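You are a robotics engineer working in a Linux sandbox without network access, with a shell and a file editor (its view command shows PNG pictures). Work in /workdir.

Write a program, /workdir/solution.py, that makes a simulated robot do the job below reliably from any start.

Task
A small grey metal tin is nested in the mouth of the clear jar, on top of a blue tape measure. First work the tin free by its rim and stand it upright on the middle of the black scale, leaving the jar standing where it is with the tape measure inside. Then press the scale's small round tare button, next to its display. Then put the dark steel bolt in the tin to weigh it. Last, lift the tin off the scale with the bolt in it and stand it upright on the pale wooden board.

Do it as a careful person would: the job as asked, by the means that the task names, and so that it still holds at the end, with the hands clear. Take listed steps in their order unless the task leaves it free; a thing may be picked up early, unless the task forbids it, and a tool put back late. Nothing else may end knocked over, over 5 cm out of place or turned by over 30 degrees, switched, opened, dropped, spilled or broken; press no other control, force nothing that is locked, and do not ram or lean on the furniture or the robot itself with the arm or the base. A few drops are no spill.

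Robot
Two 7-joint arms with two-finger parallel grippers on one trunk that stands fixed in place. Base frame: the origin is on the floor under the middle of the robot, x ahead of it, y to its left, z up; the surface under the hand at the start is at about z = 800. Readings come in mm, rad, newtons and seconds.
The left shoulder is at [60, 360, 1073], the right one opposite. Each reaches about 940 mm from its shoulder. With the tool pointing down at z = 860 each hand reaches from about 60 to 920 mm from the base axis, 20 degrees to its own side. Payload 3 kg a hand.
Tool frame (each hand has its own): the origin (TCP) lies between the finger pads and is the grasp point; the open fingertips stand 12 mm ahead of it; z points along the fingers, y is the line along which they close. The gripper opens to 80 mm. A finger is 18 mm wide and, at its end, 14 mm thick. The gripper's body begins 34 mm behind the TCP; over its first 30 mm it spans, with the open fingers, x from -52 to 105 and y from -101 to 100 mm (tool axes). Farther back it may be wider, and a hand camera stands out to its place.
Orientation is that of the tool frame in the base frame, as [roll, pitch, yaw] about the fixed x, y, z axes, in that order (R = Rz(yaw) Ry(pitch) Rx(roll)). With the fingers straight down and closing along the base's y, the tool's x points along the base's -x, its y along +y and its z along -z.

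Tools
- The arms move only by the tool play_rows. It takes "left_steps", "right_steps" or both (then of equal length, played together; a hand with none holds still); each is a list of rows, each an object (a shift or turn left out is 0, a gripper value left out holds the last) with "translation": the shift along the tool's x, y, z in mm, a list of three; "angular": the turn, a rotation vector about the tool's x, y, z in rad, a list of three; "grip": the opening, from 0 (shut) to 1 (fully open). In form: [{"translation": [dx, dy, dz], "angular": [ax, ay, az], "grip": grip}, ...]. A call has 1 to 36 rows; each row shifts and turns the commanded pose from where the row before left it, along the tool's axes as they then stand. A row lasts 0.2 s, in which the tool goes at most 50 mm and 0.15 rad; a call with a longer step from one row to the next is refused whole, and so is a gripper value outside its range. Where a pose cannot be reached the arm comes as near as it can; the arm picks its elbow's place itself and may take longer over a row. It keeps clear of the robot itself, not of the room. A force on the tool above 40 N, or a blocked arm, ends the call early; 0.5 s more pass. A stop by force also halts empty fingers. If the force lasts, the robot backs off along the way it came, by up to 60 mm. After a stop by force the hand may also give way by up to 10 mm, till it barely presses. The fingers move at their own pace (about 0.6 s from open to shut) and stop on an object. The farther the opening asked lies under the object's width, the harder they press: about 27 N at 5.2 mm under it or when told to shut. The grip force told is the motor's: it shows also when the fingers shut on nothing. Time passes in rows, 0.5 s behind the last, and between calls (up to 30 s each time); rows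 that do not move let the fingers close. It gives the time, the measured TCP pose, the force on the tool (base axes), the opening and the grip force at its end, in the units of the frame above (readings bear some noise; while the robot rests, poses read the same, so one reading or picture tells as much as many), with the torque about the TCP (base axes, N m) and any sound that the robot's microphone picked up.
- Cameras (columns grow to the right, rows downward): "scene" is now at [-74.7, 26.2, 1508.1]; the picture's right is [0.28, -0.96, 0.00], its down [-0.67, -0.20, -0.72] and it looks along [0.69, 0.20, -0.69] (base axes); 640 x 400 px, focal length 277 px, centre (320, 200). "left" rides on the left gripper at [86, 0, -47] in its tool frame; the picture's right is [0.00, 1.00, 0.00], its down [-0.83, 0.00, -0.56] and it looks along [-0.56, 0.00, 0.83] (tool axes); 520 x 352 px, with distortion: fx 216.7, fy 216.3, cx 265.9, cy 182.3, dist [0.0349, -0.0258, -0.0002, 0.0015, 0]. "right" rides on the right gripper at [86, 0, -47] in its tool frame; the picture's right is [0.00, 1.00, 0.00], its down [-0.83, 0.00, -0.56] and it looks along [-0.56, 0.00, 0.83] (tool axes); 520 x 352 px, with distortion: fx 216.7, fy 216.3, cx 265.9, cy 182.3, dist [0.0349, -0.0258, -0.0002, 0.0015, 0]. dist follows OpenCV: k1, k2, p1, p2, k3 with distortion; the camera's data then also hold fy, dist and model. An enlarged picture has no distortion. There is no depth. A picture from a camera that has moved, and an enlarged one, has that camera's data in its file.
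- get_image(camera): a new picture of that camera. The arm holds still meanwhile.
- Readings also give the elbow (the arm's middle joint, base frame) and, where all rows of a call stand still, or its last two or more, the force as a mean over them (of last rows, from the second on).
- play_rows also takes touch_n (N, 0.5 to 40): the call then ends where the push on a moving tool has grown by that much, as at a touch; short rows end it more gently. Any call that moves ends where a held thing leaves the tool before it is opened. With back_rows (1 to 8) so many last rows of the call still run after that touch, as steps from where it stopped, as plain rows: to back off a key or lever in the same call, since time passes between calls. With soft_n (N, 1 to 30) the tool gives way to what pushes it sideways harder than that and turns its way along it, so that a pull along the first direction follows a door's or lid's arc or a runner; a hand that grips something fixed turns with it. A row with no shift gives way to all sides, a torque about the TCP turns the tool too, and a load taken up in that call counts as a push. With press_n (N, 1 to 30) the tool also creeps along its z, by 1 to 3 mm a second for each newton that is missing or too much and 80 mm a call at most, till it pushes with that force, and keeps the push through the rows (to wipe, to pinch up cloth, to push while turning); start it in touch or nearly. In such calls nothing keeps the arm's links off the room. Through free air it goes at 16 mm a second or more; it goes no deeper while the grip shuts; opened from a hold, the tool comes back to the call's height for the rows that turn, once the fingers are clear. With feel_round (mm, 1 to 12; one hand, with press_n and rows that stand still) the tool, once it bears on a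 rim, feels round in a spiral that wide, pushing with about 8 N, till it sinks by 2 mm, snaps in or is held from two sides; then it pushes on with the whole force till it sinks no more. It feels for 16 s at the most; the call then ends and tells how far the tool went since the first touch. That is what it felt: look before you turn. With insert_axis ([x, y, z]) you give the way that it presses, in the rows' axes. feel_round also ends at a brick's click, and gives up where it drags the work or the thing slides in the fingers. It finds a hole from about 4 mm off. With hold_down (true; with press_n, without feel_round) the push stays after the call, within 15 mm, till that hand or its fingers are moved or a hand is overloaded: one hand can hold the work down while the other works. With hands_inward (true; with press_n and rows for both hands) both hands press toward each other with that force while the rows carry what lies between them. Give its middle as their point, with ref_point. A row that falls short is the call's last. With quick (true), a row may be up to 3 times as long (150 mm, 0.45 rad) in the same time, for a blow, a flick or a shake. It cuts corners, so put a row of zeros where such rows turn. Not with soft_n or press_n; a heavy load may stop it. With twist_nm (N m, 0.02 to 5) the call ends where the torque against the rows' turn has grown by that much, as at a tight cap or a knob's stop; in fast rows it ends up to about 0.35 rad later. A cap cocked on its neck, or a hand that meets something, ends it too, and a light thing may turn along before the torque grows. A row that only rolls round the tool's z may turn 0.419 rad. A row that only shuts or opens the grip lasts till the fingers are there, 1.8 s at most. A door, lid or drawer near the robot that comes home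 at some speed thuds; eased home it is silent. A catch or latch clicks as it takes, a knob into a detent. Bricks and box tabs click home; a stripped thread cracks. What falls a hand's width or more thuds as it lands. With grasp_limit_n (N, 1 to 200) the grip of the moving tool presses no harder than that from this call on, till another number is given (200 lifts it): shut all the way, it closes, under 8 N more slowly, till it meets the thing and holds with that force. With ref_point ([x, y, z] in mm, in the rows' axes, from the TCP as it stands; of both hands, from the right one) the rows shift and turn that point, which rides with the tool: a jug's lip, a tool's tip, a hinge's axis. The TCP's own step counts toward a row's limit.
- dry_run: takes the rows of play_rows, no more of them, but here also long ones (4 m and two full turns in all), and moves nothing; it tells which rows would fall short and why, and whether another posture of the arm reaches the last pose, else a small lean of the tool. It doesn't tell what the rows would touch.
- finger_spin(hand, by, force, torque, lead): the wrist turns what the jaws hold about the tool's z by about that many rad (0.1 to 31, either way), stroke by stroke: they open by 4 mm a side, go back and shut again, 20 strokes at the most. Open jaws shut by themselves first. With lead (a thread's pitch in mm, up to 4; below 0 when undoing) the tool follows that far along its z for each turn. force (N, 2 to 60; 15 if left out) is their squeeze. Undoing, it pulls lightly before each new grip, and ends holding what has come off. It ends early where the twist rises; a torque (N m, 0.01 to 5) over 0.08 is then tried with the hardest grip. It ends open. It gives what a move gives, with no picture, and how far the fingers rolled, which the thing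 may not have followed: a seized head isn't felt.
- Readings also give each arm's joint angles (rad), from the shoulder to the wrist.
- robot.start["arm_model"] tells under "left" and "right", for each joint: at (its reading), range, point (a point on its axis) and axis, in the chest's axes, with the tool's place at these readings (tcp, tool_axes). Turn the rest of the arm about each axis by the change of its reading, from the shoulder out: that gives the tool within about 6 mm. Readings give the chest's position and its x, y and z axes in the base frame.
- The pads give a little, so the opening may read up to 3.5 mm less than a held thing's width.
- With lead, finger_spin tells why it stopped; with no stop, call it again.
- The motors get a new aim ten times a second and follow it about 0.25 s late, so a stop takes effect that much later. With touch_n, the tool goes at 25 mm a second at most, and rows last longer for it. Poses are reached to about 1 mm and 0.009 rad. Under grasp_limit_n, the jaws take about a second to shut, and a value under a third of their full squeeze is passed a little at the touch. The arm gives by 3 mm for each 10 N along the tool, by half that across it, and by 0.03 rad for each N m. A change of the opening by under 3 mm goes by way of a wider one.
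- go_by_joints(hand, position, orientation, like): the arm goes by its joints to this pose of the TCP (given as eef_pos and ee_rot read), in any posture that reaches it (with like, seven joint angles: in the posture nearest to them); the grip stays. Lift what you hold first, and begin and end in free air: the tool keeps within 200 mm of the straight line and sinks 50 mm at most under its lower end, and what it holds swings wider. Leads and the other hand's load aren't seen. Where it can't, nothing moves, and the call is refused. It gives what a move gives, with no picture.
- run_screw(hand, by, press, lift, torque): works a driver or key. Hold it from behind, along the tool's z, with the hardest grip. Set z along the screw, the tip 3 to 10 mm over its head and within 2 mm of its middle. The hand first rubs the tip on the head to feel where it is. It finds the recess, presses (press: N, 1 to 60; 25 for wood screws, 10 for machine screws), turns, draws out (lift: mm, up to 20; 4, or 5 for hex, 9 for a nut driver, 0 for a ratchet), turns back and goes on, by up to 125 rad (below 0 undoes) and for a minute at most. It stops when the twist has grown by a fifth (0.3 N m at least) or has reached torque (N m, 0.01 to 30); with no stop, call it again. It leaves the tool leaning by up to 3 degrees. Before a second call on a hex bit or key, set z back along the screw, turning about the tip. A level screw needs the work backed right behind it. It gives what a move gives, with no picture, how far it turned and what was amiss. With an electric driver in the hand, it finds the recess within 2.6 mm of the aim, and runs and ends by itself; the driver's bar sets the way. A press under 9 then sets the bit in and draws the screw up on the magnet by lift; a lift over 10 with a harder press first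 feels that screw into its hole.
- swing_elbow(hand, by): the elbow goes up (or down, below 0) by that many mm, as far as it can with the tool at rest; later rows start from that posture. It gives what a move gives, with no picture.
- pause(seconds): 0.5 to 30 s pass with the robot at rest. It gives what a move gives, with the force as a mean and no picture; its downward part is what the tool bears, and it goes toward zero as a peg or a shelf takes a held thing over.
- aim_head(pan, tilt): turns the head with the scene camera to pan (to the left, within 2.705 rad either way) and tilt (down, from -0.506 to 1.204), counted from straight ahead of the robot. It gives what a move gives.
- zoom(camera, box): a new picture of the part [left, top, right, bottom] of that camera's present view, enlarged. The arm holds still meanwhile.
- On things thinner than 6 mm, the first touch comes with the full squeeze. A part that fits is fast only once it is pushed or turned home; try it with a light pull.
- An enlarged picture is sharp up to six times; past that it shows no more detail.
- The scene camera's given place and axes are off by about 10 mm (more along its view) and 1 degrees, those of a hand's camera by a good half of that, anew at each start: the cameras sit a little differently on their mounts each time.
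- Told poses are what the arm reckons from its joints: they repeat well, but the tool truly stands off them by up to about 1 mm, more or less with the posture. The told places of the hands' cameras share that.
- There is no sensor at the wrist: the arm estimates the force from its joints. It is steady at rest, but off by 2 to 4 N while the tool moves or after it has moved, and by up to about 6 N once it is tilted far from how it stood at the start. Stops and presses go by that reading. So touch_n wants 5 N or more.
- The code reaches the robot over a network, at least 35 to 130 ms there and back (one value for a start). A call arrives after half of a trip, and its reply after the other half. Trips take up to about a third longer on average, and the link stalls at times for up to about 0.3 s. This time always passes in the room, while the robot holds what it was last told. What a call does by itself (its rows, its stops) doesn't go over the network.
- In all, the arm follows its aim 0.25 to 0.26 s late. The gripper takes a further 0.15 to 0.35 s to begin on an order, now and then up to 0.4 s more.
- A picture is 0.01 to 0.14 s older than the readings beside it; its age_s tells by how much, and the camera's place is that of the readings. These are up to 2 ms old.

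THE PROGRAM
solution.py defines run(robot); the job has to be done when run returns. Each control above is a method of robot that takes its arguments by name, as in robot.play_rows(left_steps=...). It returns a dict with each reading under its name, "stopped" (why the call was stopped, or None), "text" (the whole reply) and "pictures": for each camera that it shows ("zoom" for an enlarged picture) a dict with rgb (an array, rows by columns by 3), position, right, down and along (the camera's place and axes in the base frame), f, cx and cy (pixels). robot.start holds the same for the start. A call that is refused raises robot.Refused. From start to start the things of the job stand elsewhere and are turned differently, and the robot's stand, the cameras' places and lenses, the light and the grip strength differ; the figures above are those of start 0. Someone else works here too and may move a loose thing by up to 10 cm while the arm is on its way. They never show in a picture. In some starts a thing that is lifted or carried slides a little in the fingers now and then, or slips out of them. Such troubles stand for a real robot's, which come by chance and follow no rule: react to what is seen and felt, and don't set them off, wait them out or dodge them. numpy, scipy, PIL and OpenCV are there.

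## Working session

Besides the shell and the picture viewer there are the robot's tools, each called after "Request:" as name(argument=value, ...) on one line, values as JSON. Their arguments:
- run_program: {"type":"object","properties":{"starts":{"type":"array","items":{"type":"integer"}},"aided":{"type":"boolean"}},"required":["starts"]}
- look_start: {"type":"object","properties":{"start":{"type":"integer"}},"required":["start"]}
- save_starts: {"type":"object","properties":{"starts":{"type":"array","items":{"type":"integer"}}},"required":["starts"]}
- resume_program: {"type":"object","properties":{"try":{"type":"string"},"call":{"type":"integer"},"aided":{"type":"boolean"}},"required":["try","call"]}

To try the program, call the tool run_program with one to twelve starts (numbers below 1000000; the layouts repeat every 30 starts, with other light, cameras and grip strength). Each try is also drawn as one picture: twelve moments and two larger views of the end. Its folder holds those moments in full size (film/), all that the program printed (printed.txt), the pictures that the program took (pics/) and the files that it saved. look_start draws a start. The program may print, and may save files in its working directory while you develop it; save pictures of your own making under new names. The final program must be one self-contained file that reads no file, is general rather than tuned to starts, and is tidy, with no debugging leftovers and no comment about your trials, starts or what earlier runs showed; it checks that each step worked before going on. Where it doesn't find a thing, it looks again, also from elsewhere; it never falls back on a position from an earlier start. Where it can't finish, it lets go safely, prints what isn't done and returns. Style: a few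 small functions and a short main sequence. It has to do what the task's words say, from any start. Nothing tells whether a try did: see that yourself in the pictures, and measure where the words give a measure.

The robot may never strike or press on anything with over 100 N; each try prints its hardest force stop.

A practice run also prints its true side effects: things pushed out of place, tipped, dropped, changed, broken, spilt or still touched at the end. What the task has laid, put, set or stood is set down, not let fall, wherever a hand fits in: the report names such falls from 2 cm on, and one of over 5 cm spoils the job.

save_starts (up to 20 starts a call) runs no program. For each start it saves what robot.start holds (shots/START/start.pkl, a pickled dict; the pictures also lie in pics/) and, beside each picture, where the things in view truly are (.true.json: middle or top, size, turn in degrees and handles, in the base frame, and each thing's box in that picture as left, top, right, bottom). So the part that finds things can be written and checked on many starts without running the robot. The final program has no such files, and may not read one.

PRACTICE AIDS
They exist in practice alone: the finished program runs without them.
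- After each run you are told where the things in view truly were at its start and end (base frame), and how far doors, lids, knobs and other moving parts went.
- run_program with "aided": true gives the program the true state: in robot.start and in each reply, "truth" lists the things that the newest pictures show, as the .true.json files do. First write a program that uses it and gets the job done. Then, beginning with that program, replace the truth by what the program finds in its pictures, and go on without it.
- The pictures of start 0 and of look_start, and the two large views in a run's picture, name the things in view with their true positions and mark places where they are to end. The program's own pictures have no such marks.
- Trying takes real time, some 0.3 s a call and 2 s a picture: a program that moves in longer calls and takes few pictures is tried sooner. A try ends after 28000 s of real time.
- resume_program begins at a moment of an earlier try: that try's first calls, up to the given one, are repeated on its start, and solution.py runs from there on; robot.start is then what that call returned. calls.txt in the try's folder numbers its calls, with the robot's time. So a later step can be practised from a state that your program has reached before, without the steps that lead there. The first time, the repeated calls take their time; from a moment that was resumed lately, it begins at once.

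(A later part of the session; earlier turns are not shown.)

```bash
cd /workdir; sed -n '/> weigh_bolt/,$p' runs/014_start202/log.txt | grep -E "INJECT|find_bolt|pinch_bolt|holds" | sed -E 's/ +/ /g' | cut -c1-140; ls runs/014_start202/view* | tail -1
```

```text
 108 184.7 INJECT weigh_bolt 0.7 11
 112 193.6 = find_bolt View#30 -> Spot([592.2 274.2 805. ], 170.0, 0.72) [0.6s]
 115 198.3 = find_bolt View#31 -> Spot([587.4 275.4 805. ], 170.0, 0.44) [0.4s]
 117 202.8 = find_bolt View#32 ([592.2 274.2 805. ]) -> Spot([756.6 345.6 805. ], 178.0, 0.60) [1.1s]
 119 205.5 = find_bolt View#33 ([592.2 274.2 805. ]) -> Spot([756. 345. 805.], 178.0, 0.57) [1.3s]
 121 209.6 = find_bolt View#34 ([592.2 274.2 805. ]) -> Spot([ 512.4 -152.2 805. ], -2.0, 0.63) [1.3s]
 123 213.1 = find_bolt View#35 ([592.2 274.2 805. ]) -> Spot([785.4 343.8 805. ], 180.0, 0.64) [1.1s]
 125 216.7 = find_bolt View#36 ([592.2 274.2 805. ]) -> Spot([523.8 168.4 823. ], 90.0, 0.62) [1.3s]
 127 221.4 = find_bolt View#37 ([592.2 274.2 805. ]) -> Spot([998.2 96.2 805. ], 348.0, 0.62) [1.1s]
 129 225.0 = find_bolt View#38 ([592.2 274.2 805. ]) -> Spot([997. 97.8 805. ], 348.0, 0.60) [1.1s]
 131 228.5 = find_bolt View#39 ([592.2 274.2 805. ]) -> Spot([876.4 544. 805. ], 180.0, 0.68) [0.6s]
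 134 232.4 = find_bolt View#40 -> Spot([877.6 546.4 805. ], 178.0, 0.64) [0.4s]
 134 232.4 > pinch_bolt Spot([877.6 546.4 805. ], 178.0, 0.64)
 142 245.6 < pinch_bolt -> False 
 145 247.3 = find_bolt View#41 -> Spot([878. 546.7 805. ], 178.0, 0.64) [0.4s]
 145 247.3 > pinch_bolt Spot([878. 546.7 805. ], 178.0, 0.64)
 153 260.3 < pinch_bolt -> False 
 156 262.2 = find_bolt View#42 -> Spot([915.3 545.8 805. ], 0.0, 0.55) [0.4s]
 158 265.3 = find_bolt View#43 ([592.2 274.2 805. ], [870.3 546.4 805. ]) -> Spot([899.1 545.8 805. ], 180.0, 0.67) [1.1s]
 160 268.2 = find_bolt View#44 ([592.2 274.2 805. ], [870.3 546.4 805. ]) -> Spot([900.3 547. 805. ], 180.0, 0.68) [0.7s]
 163 272.2 = find_bolt View#45 -> Spot([879.3 547. 805. ], 178.0, 0.64) [0.4s]
 166 274.1 = find_bolt View#46 -> Spot([867.3 547. 805. ], 178.0, 0.59) [0.4s]
 168 277.2 = find_bolt View#47 ([592.2 274.2 805. ], [870.3 546.4 805. ], [879.3 547. 805. ]) -> Spot([838.5 546.4 805. ], 2.0, 0.60) [1.2s]
 170 280.4 = find_bolt View#48 ([592.2 274.2 805. ], [870.3 546.4 805. ], [879.3 547. 805. ]) -> Spot([797.7 349.6 805. ], 0.0, 0.65) [1.2s]
 172 286.4 = find_bolt View#49 ([592.2 274.2 805. ], [870.3 546.4 805. ], [879.3 547. 805. ]) -> Spot([ 509.4 -152.2 805. ], 0.0, 0.63) [1.4
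 174 290.3 = find_bolt View#50 ([592.2 274.2 805. ], [870.3 546.4 805. ], [879.3 547. 805. ]) -> Spot([784.8 343.8 805. ], 0.0, 0.64) [1.4s]
 176 293.9 = find_bolt View#51 ([592.2 274.2 805. ], [870.3 546.4 805. ], [879.3 547. 805. ]) -> Spot([517.8 347.8 805. ], -2.0, 0.62) [1.3s
 178 298.7 = find_bolt View#52 ([592.2 274.2 805. ], [870.3 546.4 805. ], [879.3 547. 805. ]) -> Spot([1049.2 101.6 805. ], 180.0, 0.59) [1.
 180 302.2 = find_bolt View#53 ([592.2 274.2 805. ], [870.3 546.4 805. ], [879.3 547. 805. ]) -> Spot([997.6 97.8 805. ], 348.0, 0.59) [1.4s
 182 306.0 = find_bolt View#54 ([592.2 274.2 805. ], [870.3 546.4 805. ], [879.3 547. 805. ]) -> Spot([838.6 544. 805. ], 2.0, 0.62) [1.4s]
runs/014_start202/view054.pkl
```

```bash
cd /workdir; wc -l dev/core.py; sed -n 1,420p dev/core.py
```

```text
827 dev/core.py
"""Tin from the jar onto the scale, tare, bolt into the tin, tin onto the board.

The left hand takes the bolt up first and waits with it beside the scale, because its
forearm cannot pass over the tin once that stands there. The right hand does the rest.
Lengths are in mm, angles in degrees, places in the base frame.
"""
import itertools
from collections import namedtuple

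import cv2
import numpy as np
from scipy.optimize import least_squares
from scipy.spatial.transform import Rotation as Rot

UP = np.array([0., 0., 1.])
TABLE = 800.
AHEAD = np.array([720., 0., TABLE])            # middle of the space that both hands reach
TIP = np.array([-7.5, 0., 11.5])               # the fingertips' low edge when the tool leans
TIN_RADIUS, TIN_HEIGHT = 36.5, 70.
JAR_RADIUS, JAR_TOP = 54., TABLE + 120
SCALE_TOP, BOARD_TOP, BUTTON_HEIGHT = TABLE + 18, TABLE + 15, 3.
SQUARE = 18.                                   # the most that a good grip is askew to the bolt
PAN, PANEL, BUTTON_ASIDE = 18., -86., -55.     # along the scale from its middle, and across it

Spot = namedtuple('Spot', 'p yaw score')
Rim = namedtuple('Rim', 'p axis score')
Shape = namedtuple('Shape', 'boxes margin sigma contrast feature step turn')
Block = namedtuple('Block', 'top yaw size radius')


class Unfinished(Exception):
    """A step could not be done."""


# ---------------------------------------------------------------------------- geometry

def flat(yaw):
    return np.array([np.cos(np.radians(yaw)), np.sin(np.radians(yaw)), 0.])


def level(p, z):
    return np.array([p[0], p[1], z], float)


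def apart(P, q):
    return np.linalg.norm((P - q)[..., :2], axis=-1)


def skew(a, b):
    """The angle between two lines."""
    return abs((a - b + 90) % 180 - 90)


def tool(heading, lean):
    """Fingers down, the camera's side towards `heading`, the fingers leaning that way."""
    return Rot.from_euler('ZY', [heading, -lean], degrees=True).as_matrix() @ np.diag([1., -1., -1.])


def lean_of(R):
    return np.degrees(np.arcsin(R[2, 0]))


def circle(n):
    return np.array([flat(a) for a in np.arange(n) * 360 / n])


def grid(centre, half, step, yaw=0.):
    """Points of a level patch; the first index runs along `yaw`, the second to its left."""
    a, b = (np.arange(-round(h / step), round(h / step) + 1) * step for h in np.broadcast_to(half, 2))
    return np.asarray(centre, float) + a[:, None, None] * flat(yaw) + b[None, :, None] * flat(yaw + 90)


def outside(block, P):
    """How far the points lie beside a block, seen from above (not over 0 when above it)."""
    over = abs((P - block.top) @ np.c_[flat(block.yaw), flat(block.yaw + 90)]) - np.divide(block.size, 2)
    return np.linalg.norm(np.maximum(over, 0), axis=-1) + np.minimum(over.max(-1), 0) - block.radius


def clearance(balls, blocks):
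    """The narrowest gap between the balls (x, y, z, radius) and the blocks."""
    gaps = [np.hypot(np.maximum(outside(block, balls[:, :3]), 0), np.maximum(balls[:, 2] - block.top[2], 0)) for block in blocks]
    return np.min([gap - balls[:, 3] for gap in gaps], initial=np.inf)


def lift_needed(balls, blocks, margin):
    """How far the balls must rise to keep `margin` off all the blocks."""
    lift = 0.
    for block in blocks:
        room = (balls[:, 3] + margin) ** 2 - np.maximum(outside(block, balls[:, :3]), 0) ** 2
        lift = np.max((block.top[2] + np.sqrt(abs(room)) - balls[:, 2])[room > 0], initial=lift)
    return lift


# ---------------------------------------------------------------------------- pictures

def blur(image, sigma):
    return cv2.GaussianBlur(image, None, sigma)


def correlate(image, kernel):
    return cv2.filter2D(image.astype(float), -1, kernel.astype(float), borderType=cv2.BORDER_CONSTANT)


class View:
    """An enlarged picture of what lies within `reach` of `aim`; `hidden` are solids in front of it."""

    def __init__(self, picture, aim, reach, mount=np.zeros(6), hidden=()):
        self.picture, self.aim, self.reach = picture, aim, reach
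        self.correct(mount)
        free = np.ones(picture['rgb'].shape[:2], np.uint8)
        for solid in hidden:
            cv2.fillConvexPoly(free, cv2.convexHull(self.project(solid).astype(np.int32)), 0)
        self.free = cv2.erode(free, np.ones((3, 3), np.uint8), iterations=int(picture['f'] / 30))

    def correct(self, mount):
        """Shift and turn the told camera, in its own axes."""
        axes = Rot.from_matrix(np.array([self.picture[k] for k in ('right', 'down', 'along')]).T)
        self.p = self.picture['position'] + axes.apply(mount[:3])
        self.R = (axes * Rot.from_rotvec(mount[3:])).as_matrix()

    def project(self, P):
        d, c = (P - self.p) @ self.R, self.picture
        return d[..., :2] / np.maximum(d[..., 2:], 1) * c['f'] + [c['cx'] - 0.5, c['cy'] - 0.5]

    def sample(self, P):
        """The log colours (red, green, blue) at a patch of points, and which of them are in sight."""
        uv = self.project(P).astype(np.float32)
        spacing = np.median(np.linalg.norm(np.diff(uv, axis=1), axis=2))
        rgb = blur(self.picture['rgb'].astype(np.float32), np.clip(0.4 * spacing, 0.3, 4))
        rgb = cv2.remap(rgb, uv, None, cv2.INTER_LINEAR, borderMode=cv2.BORDER_REPLICATE)
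        return np.moveaxis(np.log(rgb + 8), -1, 0), cv2.remap(self.free, uv, None, cv2.INTER_NEAREST) > 0


def lightness(r, g, b):
    return (r + g + b) / 3


def coolness(r, g, b):
    return b - r


def paleness(r, g, b):
    return 2.25 * g - r - b


def steeliness(r, g, b):
    return b - r - 0.2 * np.maximum(g - blur(g, 8), 0)


def bare(rgb, seen):
    """Where the table's own brown shows."""
    red = blur(rgb[0] - rgb[1], 2)
    usual, least = np.percentile(red[seen], [70, 5])
    return seen & (abs(red - usual) < max(0.45 * (usual - least), 0.07))


# Boxes are (middle along the shape, length, width).
SCALE = Shape([(0, 220, 170)], 25, 75, 0.12, coolness, 4, 4)
BOARD = Shape([(0, 240, 140)], 25, 75, 0.12, paleness, 4, 4)
DISPLAY = Shape([(0, 25, 61)], 4, 12, 0.3, lightness, 1.5, 3)
LETTER = Shape([(0, 9, 1.8), (3.6, 1.8, 7)], 2, 6, 0.5, lightness, 0.6, 5)
BOLT = Shape([(0, 50, 7.5), (22, 6, 15)], 10, 10, 0.15, steeliness, 1.8, 10)
BOLT_ON_BLACK = BOLT._replace(feature=lightness)


def match(view, shape, centre, reach, step, yaws, allowed=None):
    """The best place and turn of a flat shape within `reach` of `centre`, at its height."""
    size = max(np.hypot(abs(at) + long / 2, wide / 2) for at, long, wide in shape.boxes) + shape.margin
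    P = grid(centre, reach + size, step)
    rgb, seen = view.sample(P)
    F, sigma = shape.feature(*rgb), shape.sigma / step
    F = np.tanh((F - blur(F * seen, sigma) / (blur(seen * 1., sigma) + 1e-6)) / shape.contrast) * seen
    inside = (abs(P - centre).max(2) <= reach + 1e-6) & (allowed(P) if allowed else True)
    best = Spot(centre, 0., 0.)
    for yaw in yaws:
        Q = grid([0, 0, 0], size, step)
        out = np.min([outside(Block(at * flat(yaw), yaw, sides, 0), Q) for at, *sides in shape.boxes], 0)
        band, T = abs(out) < shape.margin, np.clip(0.5 - out / step, 0, 1)
        T = (T - T[band].mean()) * band
        score = inside * correlate(F, T) / np.sqrt(correlate(F * F + 0.02, band) * (T * T).sum())
        if score.max() > best.score:
            best = Spot(P[np.unravel_index(score.argmax(), score.shape)], yaw, score.max())
    return best


def find(view, shape, centre, reach, yaws=None, allowed=None):
    """A coarse match over all turns (or the given ones), then a fine one."""
    if yaws is None:
        yaws = np.arange(0, 180 * len(shape.boxes), shape.turn)
    rough = match(view, shape, centre, reach, shape.step, yaws, allowed)
    if not rough.score:
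        return rough
    return match(view, shape, rough.p, 2 * shape.step, shape.step / 3, rough.yaw + np.linspace(-1, 1, 11) * shape.turn)


def find_board(view):
    return find(view, BOARD, level(view.aim, BOARD_TOP), view.reach)


def find_scale(view):
    """The scale, with its yaw pointing away from its display."""
    body = find(view, SCALE, level(view.aim, SCALE_TOP), view.reach)
    shown = {yaw: find(view, DISPLAY, body.p + PANEL * flat(yaw), 18, [yaw]).score for yaw in (body.yaw, body.yaw + 180)}
    yaw = max(shown, key=shown.get)
    return Spot(body.p, yaw, min(body.score, shown[yaw] + 0.1))


def find_display(view, scale):
    return find(view, DISPLAY, scale.p + PANEL * flat(scale.yaw), 25, [scale.yaw])


def find_button(view, scale):
    """The tare button, by its letter beside the display."""
    display = find_display(view, scale)
    beside = display.p + BUTTON_ASIDE * flat(display.yaw + 90) + BUTTON_HEIGHT * UP
    letter = find(view, LETTER, beside, 8, [display.yaw])
    return letter._replace(score=min(letter.score, display.score))


def read_zero(view, scale):
    """Whether the display shows a lone zero before its unit; None where it cannot be read."""
    display = find_display(view, scale)
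    rgb, seen = view.sample(grid(display.p, (7, 27), 0.5, display.yaw))
    if display.score < 0.55 or not seen.all():
        return None
    light = lightness(*rgb)
    ink = (cv2.morphologyEx(light, cv2.MORPH_CLOSE, np.ones((1, 21))) - light).max(0)
    columns = np.flatnonzero(ink > max(0.12, 0.2 * ink.max()))
    span = np.ptp(columns) * 0.5 if len(columns) else 0
    return span < 36 if span > 24 else None


def spot_rim(views, step=2.):
    """The level circle of the tin's size that the views agree on best."""
    a, b, _ = np.moveaxis(grid([0, 0, 0], TIN_RADIUS + 4, step), -1, 0)
    ring = np.exp(-((np.hypot(a, b) - TIN_RADIUS) / 2) ** 2)
    ring = ring / ring.sum() * np.exp(2j * np.arctan2(b, a)) / len(views)
    best = Rim(views[-1].aim, UP, 0.)
    for z in np.arange(TABLE + TIN_HEIGHT, JAR_TOP + TIN_HEIGHT / 2, 5):
        P, score = grid(level(views[-1].aim, z), views[-1].reach + TIN_RADIUS, step), 0
        for view in views:
            rgb, seen = view.sample(P)
            da, db = np.gradient(lightness(*rgb))
            edges = seen * (da + 1j * db) ** 2 / (da ** 2 + db ** 2 + 0.04 ** 2)
            score += correlate(edges.real, ring.real) + correlate(edges.imag, ring.imag)
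        if score.max() > best.score:
            best = Rim(P[np.unravel_index(score.argmax(), score.shape)], UP, score.max())
    return best


def trace_rim(view, centre, frame, window):
    """Points of the rim's thin bright edge near a circle, and how many were looked for."""
    radii = TIN_RADIUS + np.arange(-window - 1.25, window + 1.3, 0.25)
    P = centre + (circle(120) @ frame.T)[:, None] * radii[:, None]
    rgb, seen = view.sample(P)
    light = cv2.blur(lightness(*rgb), (3, 1))
    sides = np.array([light[:, :-10], light[:, 10:]])
    ridge = light[:, 5:-5] - 0.75 * sides.max(0) - 0.25 * sides.min(0)
    good = seen.all(1) & (ridge.max(1) > 0.04)
    return P[good, ridge.argmax(1)[good] + 5], max(seen.all(1).sum(), 60)


def fit_rim(views, rough):
    """The rim's centre and axis; the score is the share of it that fits, in the worst view."""
    def frame(x):
        return Rot.from_rotvec([x[3], x[4], 0]).as_matrix()

    def misses(x, view, marks):
        eye, rays = (view.p - x[:3]) @ frame(x), (marks - view.p) @ frame(x)
        return np.linalg.norm(eye - rays * eye[2] / rays[:, 2:], axis=1) - TIN_RADIUS

    x = np.r_[rough.p, 0, 0]
    for window in (6, 3, 1.5):
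        traces = [(view, *trace_rim(view, x[:3], frame(x), window)) for view in views]
        for slack in (window / 4, 0.4):
            x = least_squares(lambda x: np.concatenate([misses(x, v, m) for v, m, _ in traces] + [3 * x[3:]]),
                              x, loss='cauchy', f_scale=slack, x_scale=[1, 1, 1, .03, .03]).x
    return Rim(x[:3], frame(x)[:, 2], min((abs(misses(x, v, m)) < 0.8).sum() / n for v, m, n in traces))


def find_tin(view):
    return fit_rim([view], spot_rim([view]))


def holds_bolt(view, tin):
    """Whether a dark bar lies across the tin's floor."""
    for yaw in range(0, 180, 8):
        light = cv2.blur(lightness(*view.sample(grid(tin.p - (TIN_HEIGHT - 7) * UP, (13, 25), 1, yaw))[0]), (3, 3))
        valley = np.minimum(light[:, :-16], light[:, 16:]) - light[:, 8:-8]
        if np.median(valley, axis=0).max() > 0.14:
            return True
    return False


def free_spot(view, near):
    """A bare place on the table close to `near`."""
    P = grid(near, 180, 4)
    room = 4 * cv2.distanceTransform(bare(*view.sample(P)).astype(np.uint8), cv2.DIST_L2, 3)
    worth = np.where(apart(P, near) < 60, np.minimum(room, 90) - 0.3 * apart(P, near), -np.inf)
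    return P[np.unravel_index(worth.argmax(), worth.shape)]


def tie_points(views, blocks, search, step=2., half=14):
    """Patches of the table's grain found in two views: both views, both places, how sharply it fits."""
    P = grid(views[-1].aim, 330, step)
    low = np.all([outside(block, P) > 25 for block in blocks], 0)
    maps = []
    for view in views:
        rgb, seen = view.sample(P)
        maps.append((blur(lightness(*rgb), 1) - blur(lightness(*rgb), 5), seen, low & bare(rgb, seen)))
    wide = half + search
    for a, b in itertools.combinations(range(len(views)), 2):
        for i, j in itertools.product(range(wide, len(P) - wide, 16), repeat=2):
            patch, field = (np.s_[i - r:i + r + 1, j - r:j + r + 1] for r in (half, wide))
            if not (maps[a][2][patch].all() and maps[b][1][field].all()):
                continue
            score = cv2.matchTemplate(maps[b][0][field], maps[a][0][patch], cv2.TM_CCOEFF_NORMED)
            k, l = np.unravel_index(score.argmax(), score.shape)
            if score.max() > 0.7 and 0 < min(k, l) and max(k, l) < 2 * search:
                fine = [(u - w) / min(2 * (u - 2 * v + w), -1e-9) for u, v, w in (score[k - 1:k + 2, l], score[k, l - 1:l + 2])]
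                sharp = np.cov(np.reshape(np.gradient(maps[a][0][patch]), (2, -1)))
                yield (a, b), (P[i, j], P[i, j] + step * np.r_[np.add((k, l), fine) - search, 0]), sharp / np.trace(sharp)


def fit_mount(views, blocks):
    """How a hand's camera really sits, from lining up the table's grain between its views."""
    def cameras(mount):
        for view in views:
            view.correct(mount)
        return np.array([v.p for v in views])[pairs], np.array([v.R for v in views])[pairs]

    def gaps(mount):
        eyes, axes = cameras(mount)
        d, heights = np.einsum('nkij,nkj->nki', axes, rays), eyes[..., 2:] - TABLE
        hits = (eyes - d * heights / d[..., 2:])[..., :2]
        gap = (hits[:, 0] - hits[:, 1]) * 350 / heights.mean(1)
        return np.r_[np.einsum('nij,nj->ni', sharp, gap).ravel(), mount / [6, 6, 12, .012, .012, .012]]

    mount = np.zeros(6)
    for search in (14, 4):
        ties = list(tie_points(views, blocks, search))
        if len(ties) < 30:
            return None
        pairs, places, sharp = map(np.array, zip(*ties))
        eyes, axes = cameras(mount)
        rays = np.einsum('nki,nkij->nkj', places - eyes, axes)
        for slack in (3, 1, 0.5):
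            mount = least_squares(gaps, mount, loss='cauchy', f_scale=slack, x_scale=[1, 1, 1, .003, .003, .003]).x
        cameras(mount)
    return mount


def seek(what, views, finder, enough=0.6):
    """The first convincing find; further views are only taken when needed."""
    for view in views:
        found = finder(view)
        if found.score >= enough:
            return found
    raise Unfinished(f'the {what} is nowhere to be seen')


# ---------------------------------------------------------------------------- arms

# The hand as balls (x, y, z, radius) in the tool's frame: body, back, camera, flange.
HAND = np.array([(0, y, -55, 28) for y in range(-80, 81, 20)] + [(-40, 0, -65, 25), (50, 0, -70, 25), (92, 0, -58, 28)]
                + [(0, 0, z, 50) for z in (-140, -180, -220)], float)


class Arm:
    def __init__(self, robot, name, blocks):
        self.robot, self.name, self.blocks = robot, name, blocks
        self.side = 1 if name == 'left' else -1
        self.shoulder = np.array([60., 360. * self.side, 1073.])
        self.mount, self.load, self.sight = np.zeros(6), np.zeros((0, 4)), None
        self.read(robot.start)
        self.lens = robot.start['pictures'][name]
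        camera = View(self.lens, AHEAD, 0)
        self.eye, self.eye_axes = (camera.p - self.p) @ self.R, self.R.T @ camera.R

    def read(self, reply):
        self.p = np.array(reply[self.name + '_eef_pos'], float)
        self.R = Rot.from_euler('xyz', reply[self.name + '_ee_rot']).as_matrix()
        self.width = reply[self.name + '_grip_width']
        return reply

    def bearing(self, p):
        return np.degrees(np.arctan2(*(p - self.shoulder)[1::-1]))

    def heading(self, R):
        """The tool's heading, counted the way round that the wrist can turn."""
        start = -75 * self.side
        return (np.degrees(np.arctan2(R[1, 1], R[0, 1])) + 90 - start) % 360 + start

    def between(self, start, end, step, turn=0.13):
        """Poses on the straight way from one pose (left out) to another."""
        (p0, R0), (p1, R1) = start, end
        spin = np.radians(self.heading(R1) - self.heading(R0)) * UP
        rest = Rot.from_matrix(R0.T @ Rot.from_rotvec(-spin).as_matrix() @ R1).as_rotvec()
        n = int(max(np.linalg.norm(p1 - p0) / step, (np.linalg.norm(spin) + np.linalg.norm(rest)) / turn)) + 1
        return [(p0 + (p1 - p0) * t, Rot.from_rotvec(spin * t).as_matrix() @ R0 @ Rot.from_rotvec(rest * t).as_matrix())
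                for t in np.arange(1, n + 1) / n]

    def rows(self, way, step, turn=0.14):
        poses = [(self.p, self.R)]
        for pose in way:
            poses += self.between(poses[-1], pose, step, turn)
        return [{'translation': ((q - p) @ R).tolist(), 'angular': Rot.from_matrix(R.T @ S).as_rotvec().tolist()}
                for (p, R), (q, S) in zip(poses, poses[1:])]

    def play(self, rows, **options):
        """Play the rows; False if something stopped them."""
        for k in range(0, len(rows), 36):
            if self.read(self.robot.play_rows(**{self.name + '_steps': rows[k:k + 36]}, **options))['stopped']:
                return False
        return True

    def go(self, p, R=None, step=15, **options):
        return self.play(self.rows([(p, self.R if R is None else R)], step), **options)

    def grip(self, width):
```

```bash
cd /workdir; sed -n 420,900p dev/core.py
```

```text
    def grip(self, width):
        self.play([{'grip': min(width / 80, 1)}])

    def wait(self, seconds):
        self.read(self.robot.pause(seconds=seconds))

    def feel(self, p, force, expected):
        """Creep towards p till a touch. One that comes above the expected height has to come twice."""
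        while True:
            before = self.p
            if self.go(p, step=1.6, touch_n=force):
                return False
            if self.p[2] < expected + 2 or np.linalg.norm(self.p - before) < 2.5:
                return True

    def balls(self, p, R, width):
        """Fingers, hand, load and (last) the wrist at a pose."""
        fingers = [(0, s * (width / 2 + y), z, r) for s in (1, -1) for y, z, r in ((7, 3, 10), (13, -24, 15))]
        own = np.r_[fingers, HAND, self.load]
        flange = p - 207 * R[:, 2]
        back = self.shoulder + 250 * UP - flange
        back -= R[:, 2] * (back @ R[:, 2])
        return np.r_[np.c_[p + own[:, :3] @ R.T, own[:, 3]], [[*flange + 88 * back / np.linalg.norm(back), 95]]]

    def travel(self, p, R, width=None, low=False):
        """Up, across and down, clear of all that is known; if `low`, no higher than that takes."""
        z = p[2] if low else max(p[2], self.p[2])
        way = [(level(self.p, z), self.R)]
        way += self.between(way[0], (level(p, z), R), 24 if low else 44)
        lifts = [lift_needed(self.balls(q, S, max(self.width, width or 0)), self.blocks(), 28) for q, S in way]
        way = [(q + UP * max(lifts[max(k - 1, 0):k + 2]), S) for k, (q, S) in enumerate(way)] + [(p, R)]
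        rows = self.rows(way, 25 if low else 45)
        if width is not None:
            rows[-1]['grip'] = width / 80
        return self.play(rows)

    def turns(self, p, best):
        """Ways to turn the leaning hand over a place, with a cost that grows away from the best turn."""
        return [(abs(turn - best) / 4, tool(self.bearing(p) + turn, 26)) for turn in range(-120, 21, 10)]

    def choose(self, what, options, width, blocks):
        """The cheapest of the options (cost, place, turn) that is in reach; passing close to a block costs too."""
        rated = []
        for cost, p, R in options:
            balls = self.balls(p, R, width)
            gap = clearance(balls, blocks)
            if gap > 2 and np.linalg.norm(balls[-1, :3] - self.shoulder) < 714:
                rated.append((cost + max(14 - gap, 0) ** 2 / 4, p, R))
        for _, p, R in sorted(rated, key=lambda option: option[0]):
            rows = self.rows([(level(p, max(p[2], self.p[2])), R), (p, R)], 200, 0.6)
            if 'every row is in reach' in self.robot.dry_run(**{self.name + '_steps': rows})['text']:
                return p, R
        raise Unfinished(f'there is no clear way to {what}')

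    def look(self, aim, half):
        """An enlarged picture of what lies within `half` of `aim`, from where the hand is."""
        d, lens = ((aim - self.p) @ self.R - self.eye) @ self.eye_axes, self.lens
        size = np.array(lens['rgb'].shape[1::-1], float)
        span = size / 2 * min(1, 2 * lens['f'] * half / d[2] / size[1])
        middle = np.clip(d[:2] / d[2] * lens['f'] + [lens['cx'], lens['cy']], span, size - span)
        reply = self.robot.zoom(camera=self.name, box=[*(middle - span).tolist(), *(middle + span).tolist()])
        fingers = [np.array([(x, s * (self.width / 2 + y), z) for x in (-10, 10) for y, z in
                             ((0, 12), (14, 12), (26, -24), (26, -36), (0, -36))]) for s in (1, -1)]
        load = [self.load[:, :3] + 10 * (self.load[:, :3] - self.load[:, :3].mean(0)) / TIN_RADIUS] if len(self.load) > 1 else []
        self.sight = View(reply['pictures']['zoom'], aim, 1.3 * half, self.mount, [self.p + s @ self.R.T for s in fingers + load])
        return self.sight

    def view(self, aim, distance, half, lean=34, heading=None, width=80):
        """Take the camera over `aim` and look; at the usual lean it looks straight down."""
        R = tool(self.bearing(aim) if heading is None else heading, lean)
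        self.travel(aim - R @ (self.eye + distance * self.eye_axes[:, 2]), R, width)
        return self.look(aim, half)

    def lookouts(self, aim, distance, half):
        """Views of a place from above, then from aside, then views of the rest of the table."""
        yield self.view(aim, distance, half)
        yield self.view(level(aim, TABLE), 400, 200, lean=18)
        for x, y in itertools.product((-90, 130), (-100, 150, 400)):
            yield self.view(AHEAD + [x, y * self.side, 0], 400, 200)

    def calibrate(self):
        """Look at the table from several sides to learn how the camera sits; gives those views."""
        own, middle = AHEAD + [0, 260 * self.side, 0], AHEAD + [40, 110 * self.side, 0]
        views = [self.look(own, 400)]
        for higher in (0, 50):
            views.append(self.view(own, 350 + higher, 250, 20, 180 - 90 * self.side))
            views.append(self.view(middle, 420 + higher, 210, 10, 180 - 90 * self.side))
            views.append(self.view(middle, 400 + higher, 210))
            mount = fit_mount(views, self.blocks())
            if mount is not None:
                self.mount = mount
                return views
        raise Unfinished(f'the {self.name} camera cannot make out the table')

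    def let_go(self, expected=TABLE):
        """Lower what is held till it stands, open, and rise."""
        self.feel(level(self.p, TABLE), 6, expected)
        self.grip(self.width + 20)
        self.load = self.load[:0]
        self.go(self.p + 50 * UP)

    def park(self):
        self.travel(np.array([480., 420. * self.side, 1120.]), tool(180 - 90 * self.side, 0))


# ---------------------------------------------------------------------------- the job

class Job:
    def __init__(self, robot):
        self.robot = robot
        self.scale = self.board = self.jar = self.tin = self.waiting = None
        self.left, self.right = Arm(robot, 'left', self.blocks), Arm(robot, 'right', self.blocks)
        self.bolt_lean = 35

    def blocks(self, above=TABLE, tin=True):
        """What is known to stand on the table and to rise over a height."""
        known = [Block(s.p, s.yaw, shape.boxes[0][1:], 0) for s, shape in ((self.scale, SCALE), (self.board, BOARD)) if s]
        if self.jar is not None:
            known.append(Block(level(self.jar, JAR_TOP), 0, (0, 0), JAR_RADIUS))
        if self.tin and tin:
            known.append(Block(self.tin.p + 4 * UP, 0, (0, 0), TIN_RADIUS + 3))
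        return [block for block in known if block.top[2] > above]

    def ground(self, p):
        """The height of the table, scale or board at a place."""
        return max([block.top[2] for block in self.blocks() if not block.radius and outside(block, p) < 0], default=TABLE)

    def survey(self):
        """Place the scale and the board roughly from the head, then look for the tin and the board from close by."""
        self.robot.aim_head(pan=0., tilt=0.72)
        view = View(self.robot.zoom(camera='scene', box=[190, 120, 450, 282])['pictures']['zoom'], AHEAD, 450)
        self.scale, self.board = find_scale(view), find_board(view)
        rough = spot_rim(self.right.calibrate()[-2:])
        self.see_tin(self.right, level(rough.p, JAR_TOP + 20))
        self.see_board(self.right)
        self.right.park()

    def see_tin(self, arm, near):
        """Find the tin; gives the view that showed it."""
        self.tin = seek('tin', arm.lookouts(near, 200, 95), find_tin)
        if self.tin.p[2] > JAR_TOP:
            self.jar = self.tin.p
        return arm.sight

    def see_scale(self, arm):
        self.scale = seek('scale', arm.lookouts(self.scale.p, 320, 150), find_scale)
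        return self.scale.p + PAN * flat(self.scale.yaw)

    def see_board(self, arm):
        self.board = seek('board', arm.lookouts(self.board.p, 330, 170), find_board)
        return self.board.p

    # -- the bolt

    def find_bolt(self, view, wrong=()):
        """The bolt on the table or the board, or else on the scale."""
        scale, _, *round_things = self.blocks()

        def clear(P):
            return np.all([outside(b, P) > 3 for b in round_things] + [apart(P, p) > 25 for p in wrong], 0)

        def on_pan(P):
            return clear(P) & (outside(scale, P) < 0) & (abs((P - scale.top) @ flat(scale.yaw)) < 78)

        found = find(view, BOLT, level(view.aim, TABLE + 5), view.reach, None, lambda P: clear(P) & (outside(scale, P) > 0))
        if found.score < 0.68:
            found = max(found, find(view, BOLT_ON_BLACK, level(view.aim, SCALE_TOP + 5), view.reach, None, on_pan), key=lambda s: s.score)
        return found

    def plan_bolt(self, bolt):
        """A pose that pinches the bolt just short of its middle, as squarely as reach and room allow."""
        arm, ground, options = self.left, self.ground(bolt.p), []
        bearing = arm.bearing(bolt.p)
        for lean, cost, widest in ((35, 0, 65), (25, 3, 65), (-18, 70, 270), (-8, 70, 270)):
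            for heading in bolt.yaw + np.arange(-540, 360, 4):
                if -25 < heading - bearing < widest:
                    R, short = tool(heading, lean), 7 if skew(heading, bolt.yaw) < SQUARE and lean > 0 else 0
                    p = level(bolt.p, ground) - short * flat(heading) - R @ (TIP * [np.sign(lean), 1, 1])
                    options.append((cost + skew(heading, bolt.yaw), p, R))
        return arm.choose('the bolt', options, 40, self.blocks(ground + 1))

    def pinch_bolt(self, bolt):
        """Close on the bolt. True if it is held squarely; otherwise it is left lying more handily."""
        arm, (p, R) = self.left, self.plan_bolt(bolt)
        square = skew(arm.heading(R), bolt.yaw) < SQUARE
        arm.grip(34 if square else 56)
        arm.go(p + 25 * UP, R)
        if arm.feel(p - 5 * UP, 5, p[2] + 1) and arm.p[2] < p[2] + 4.5:
            arm.go(level(p, arm.p[2] + 2), R)
            arm.grip(0)
            arm.load, self.bolt_lean = np.array([[0., 0., 8., 30.]]), lean_of(R)
            if square and self.bolt_lean > 0 and 4 < arm.width < 10:
                return True
            if arm.width > (10 if self.bolt_lean > 0 else 4):
                return self.lay_bolt_aside()
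            arm.grip(arm.width + 22)
            arm.load = arm.load[:0]
        arm.go(p + 110 * UP, R)
        return False

    def lay_bolt_aside(self):
        arm = self.left
        arm.travel(self.waiting, tool(arm.bearing(self.waiting) + 50, self.bolt_lean), low=True)
        arm.let_go(TABLE + 20)

    def fetch_bolt(self, views):
        """Pick the bolt up, looking once more from just above it each time."""
        arm, wrong = self.left, []
        bolt = seek('bolt', views, self.find_bolt, 0.68)
        for _ in range(12):
            p, R = self.plan_bolt(bolt)
            arm.travel(p + 110 * UP, R, 60)
            seen = self.find_bolt(arm.look(bolt.p, 70))
            if seen.score < 0.62:
                wrong.append(bolt.p)
                bolt = seek('bolt', arm.lookouts(bolt.p, 380, 180), lambda view: self.find_bolt(view, wrong), 0.68)
            elif apart(seen.p, bolt.p) > 12 or skew(seen.yaw, bolt.yaw) > 10:
                bolt = seen
            elif self.pinch_bolt(seen):
                return
            else:
                bolt = Spot(level(arm.p, seen.p[2]), arm.heading(arm.R), 0)
        raise Unfinished('the bolt cannot be gripped')

    def carry_bolt(self, p, lean):
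        """Carry the bolt low to a place; if it slips out, pick it up again."""
        arm = self.left
        for _ in range(4):
            arm.wait(0.5)
            if arm.width > 3:
                arm.travel(p, tool(arm.bearing(p) + 70, lean), low=True)
            if arm.width > 3:
                return
            arm.load = arm.load[:0]
            self.fetch_bolt(arm.lookouts(level(arm.p, TABLE), 350, 160))
        raise Unfinished('the bolt keeps slipping out')

    def take_bolt(self):
        """Pick the bolt up and wait with it low over bare table, out of the right arm's way."""
        views = self.left.calibrate()
        self.see_scale(self.left)
        self.waiting = free_spot(views[1], level(self.scale.p, TABLE) + [0, 290, 0]) + 50 * UP
        self.fetch_bolt(itertools.chain(views[-1:], self.left.lookouts(views[-1].aim, 340, 150)))
        self.carry_bolt(self.waiting, 15)

    def lower_bolt(self):
        """Reach into the tin with the bolt's far end hanging low, and let go if it went in."""
        arm = self.left
        for _ in range(3):
            self.carry_bolt(self.tin.p + 90 * UP, 10)
            seen = find_tin(arm.look(self.tin.p, 110))
            if seen.score < 0.5:
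                return
            moved, self.tin = apart(seen.p, self.tin.p) > 15, seen
            if not moved:
                break
        R = tool(arm.bearing(seen.p) + 70, self.bolt_lean - 45)
        p = seen.p + 20 * R[:, 2]
        arm.go(p + 75 * UP, R)
        arm.feel(p, 6, p[2] + 4)
        if arm.p[2] < p[2] + 8 or arm.width < 3:
            arm.grip(arm.width + 6)
            arm.load = arm.load[:0]
        arm.go(p + 80 * UP, step=10)

    def weigh_bolt(self):
        """Put the bolt into the tin, till it is seen lying there."""
        arm = self.left
        for _ in range(4):
            self.lower_bolt()
            if len(arm.load):
                self.lay_bolt_aside()
            near = level(arm.p, TABLE)
            if holds_bolt(self.see_tin(arm, self.tin.p), self.tin):
                return arm.park()
            self.fetch_bolt(arm.lookouts(near, 380, 200))
        raise Unfinished('the bolt does not go into the tin')

    # -- the tin

    def pinch_tin(self, first_view):
        """Pinch the tin's wall at its rim. Gives the rim's centre in the tool's frame, and the lean."""
        arm = self.right

        def plan(tin, axis):
            upright = Rot.align_vectors([axis], [UP])[0].as_matrix()
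            depth = 8 if tin.p[2] > JAR_TOP else 13
            turned = [(cost, upright @ R) for cost, R in arm.turns(tin.p, 0)]
            options = [(cost - 10 * side, tin.p + side * TIN_RADIUS * R[:, 1] - depth * axis, R) for side in (1, -1) for cost, R in turned]
            return arm.choose('the tin', options, 40, [b for b in self.blocks(tin=False) if outside(b, tin.p) > 0])

        p, R = plan(self.tin, UP)
        arm.travel(p + 55 * UP, R, 40)
        seen = fit_rim([first_view, arm.look(self.tin.p, 65)], self.tin)
        if seen.score < 0.4:
            return False
        self.tin, axis = None, seen.axis if seen.axis[2] < np.cos(np.radians(4)) else UP
        p, R = plan(seen, axis)
        arm.go(p + 32 * axis, R)
        if not arm.feel(p, 7, p[2]) or np.linalg.norm(arm.p - p) < 3:
            arm.grip(0)
            if 2.5 < arm.width < 7:
                ring = 28 * circle(10) @ Rot.align_vectors([axis], [UP])[0].as_matrix().T
                solid = np.r_[ring - 9 * axis, ring - (TIN_HEIGHT - 9) * axis] + seen.p - arm.p
                arm.load = np.c_[solid @ arm.R, np.full(len(solid), 9)]
                arm.go(arm.p + 25 * axis, step=6)
                return True
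            arm.grip(24)
        arm.go(arm.p + 50 * UP)
        self.tin = seen
        return False

    def stand_tin(self, name, shape, along):
        """Carry the held tin low to its place on the scale or board, see that this is still there, and stand it."""
        arm = self.right
        foot = arm.load[len(arm.load) // 2:, :3].mean(0)
        for _ in range(3):
            support = getattr(self, name)
            goal = support.p + along * flat(support.yaw) + 9 * UP
            p, R = arm.choose(name, [(cost, goal - R @ foot, R) for cost, R in arm.turns(goal, 0)], 24, self.blocks(SCALE_TOP + 1))
            arm.travel(p + 30 * UP, R, low=True)
            seen = find(arm.look(support.p, 250), shape, support.p, 120, support.yaw + np.arange(-88, 89, shape.turn))
            if arm.width < 0.8 or seen.score < 0.45 or apart(seen.p, support.p) < 10:
                break
            setattr(self, name, seen)
        if arm.width > 0.8:
            arm.let_go(p[2])
        arm.load = arm.load[:0]
        return arm.p + arm.R @ foot

    def move_tin(self, see_goal, name, shape, along):
        """Stand the tin on a goal, till it is seen standing upright there."""
        near = self.tin.p
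        for _ in range(6):
            goal = see_goal(self.right)
            view = self.see_tin(self.right, near)
            near, height = self.tin.p, self.tin.p[2] - goal[2]
            if apart(near, goal) < 12 and abs(height - TIN_HEIGHT) < 8:
                return view
            if self.pinch_tin(view):
                foot = self.stand_tin(name, shape, along)
                near = level(foot, self.ground(foot) + TIN_HEIGHT)
                self.tin = Rim(near, UP, 0)
        raise Unfinished(f'the tin does not stand on the {name}')

    def tin_to_scale(self):
        self.move_tin(self.see_scale, 'scale', SCALE, PAN)

    def tin_to_board(self):
        if not holds_bolt(self.move_tin(self.see_board, 'board', BOARD, 0), self.tin):
            raise Unfinished('the bolt is not seen in the tin')

    # -- the scale

    def reads_zero(self, arm):
        panel = self.scale.p + PANEL * flat(self.scale.yaw)
        for lean, distance in ((30, 260), (12, 260), (40, 330)):
            zero = read_zero(arm.view(panel, distance, 60, lean), self.scale)
            if zero is not None:
                return zero
        raise Unfinished('the display cannot be read')

    def tare(self):
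        """Press the button with shut fingers till the display shows zero."""
        arm = self.right
        for force in (6, 7, 9, 11):
            button = self.scale.p + PANEL * flat(self.scale.yaw) + BUTTON_ASIDE * flat(self.scale.yaw + 90) + BUTTON_HEIGHT * UP
            options = [(cost, button - R @ TIP, R) for cost, R in arm.turns(button, -40)]
            p, R = arm.choose('the button', options, 0, self.blocks(SCALE_TOP + 1))
            arm.travel(p + 90 * UP, R, 0)
            seen = find_button(arm.look(button + 25 * flat(self.scale.yaw + 90), 60), self.scale)
            if seen.score < 0.45:
                self.tin_to_scale()
                continue
            p = seen.p - R @ TIP
            arm.go(p + 12 * UP, R)
            arm.feel(p - 8 * UP, force, p[2] + 1)
            arm.go(p + 90 * UP, R)
            arm.wait(1.5)
            if self.reads_zero(arm):
                return arm.park()
        raise Unfinished('the scale does not tare')

    def withdraw(self):
        """Set down whatever is still held and take both hands clear."""
        for arm in (self.right, self.left):
            if len(arm.load):
                arm.let_go()
            if arm.p[0] > 500:
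                arm.park()


def run(robot):
    job = Job(robot)
    steps = [('finding the things', job.survey),
             ('picking up the bolt', job.take_bolt),
             ('standing the tin on the scale', job.tin_to_scale),
             ('taring the scale', job.tare),
             ('weighing the bolt in the tin', job.weigh_bolt),
             ('standing the tin on the board', job.tin_to_board)]
    try:
        while steps:
            steps[0][1]()
            steps.pop(0)
        print('Done.')
    except (Unfinished, robot.Refused) as why:
        print(f"Not done: {', '.join(name for name, _ in steps)} ({why}).")
    job.withdraw()
```

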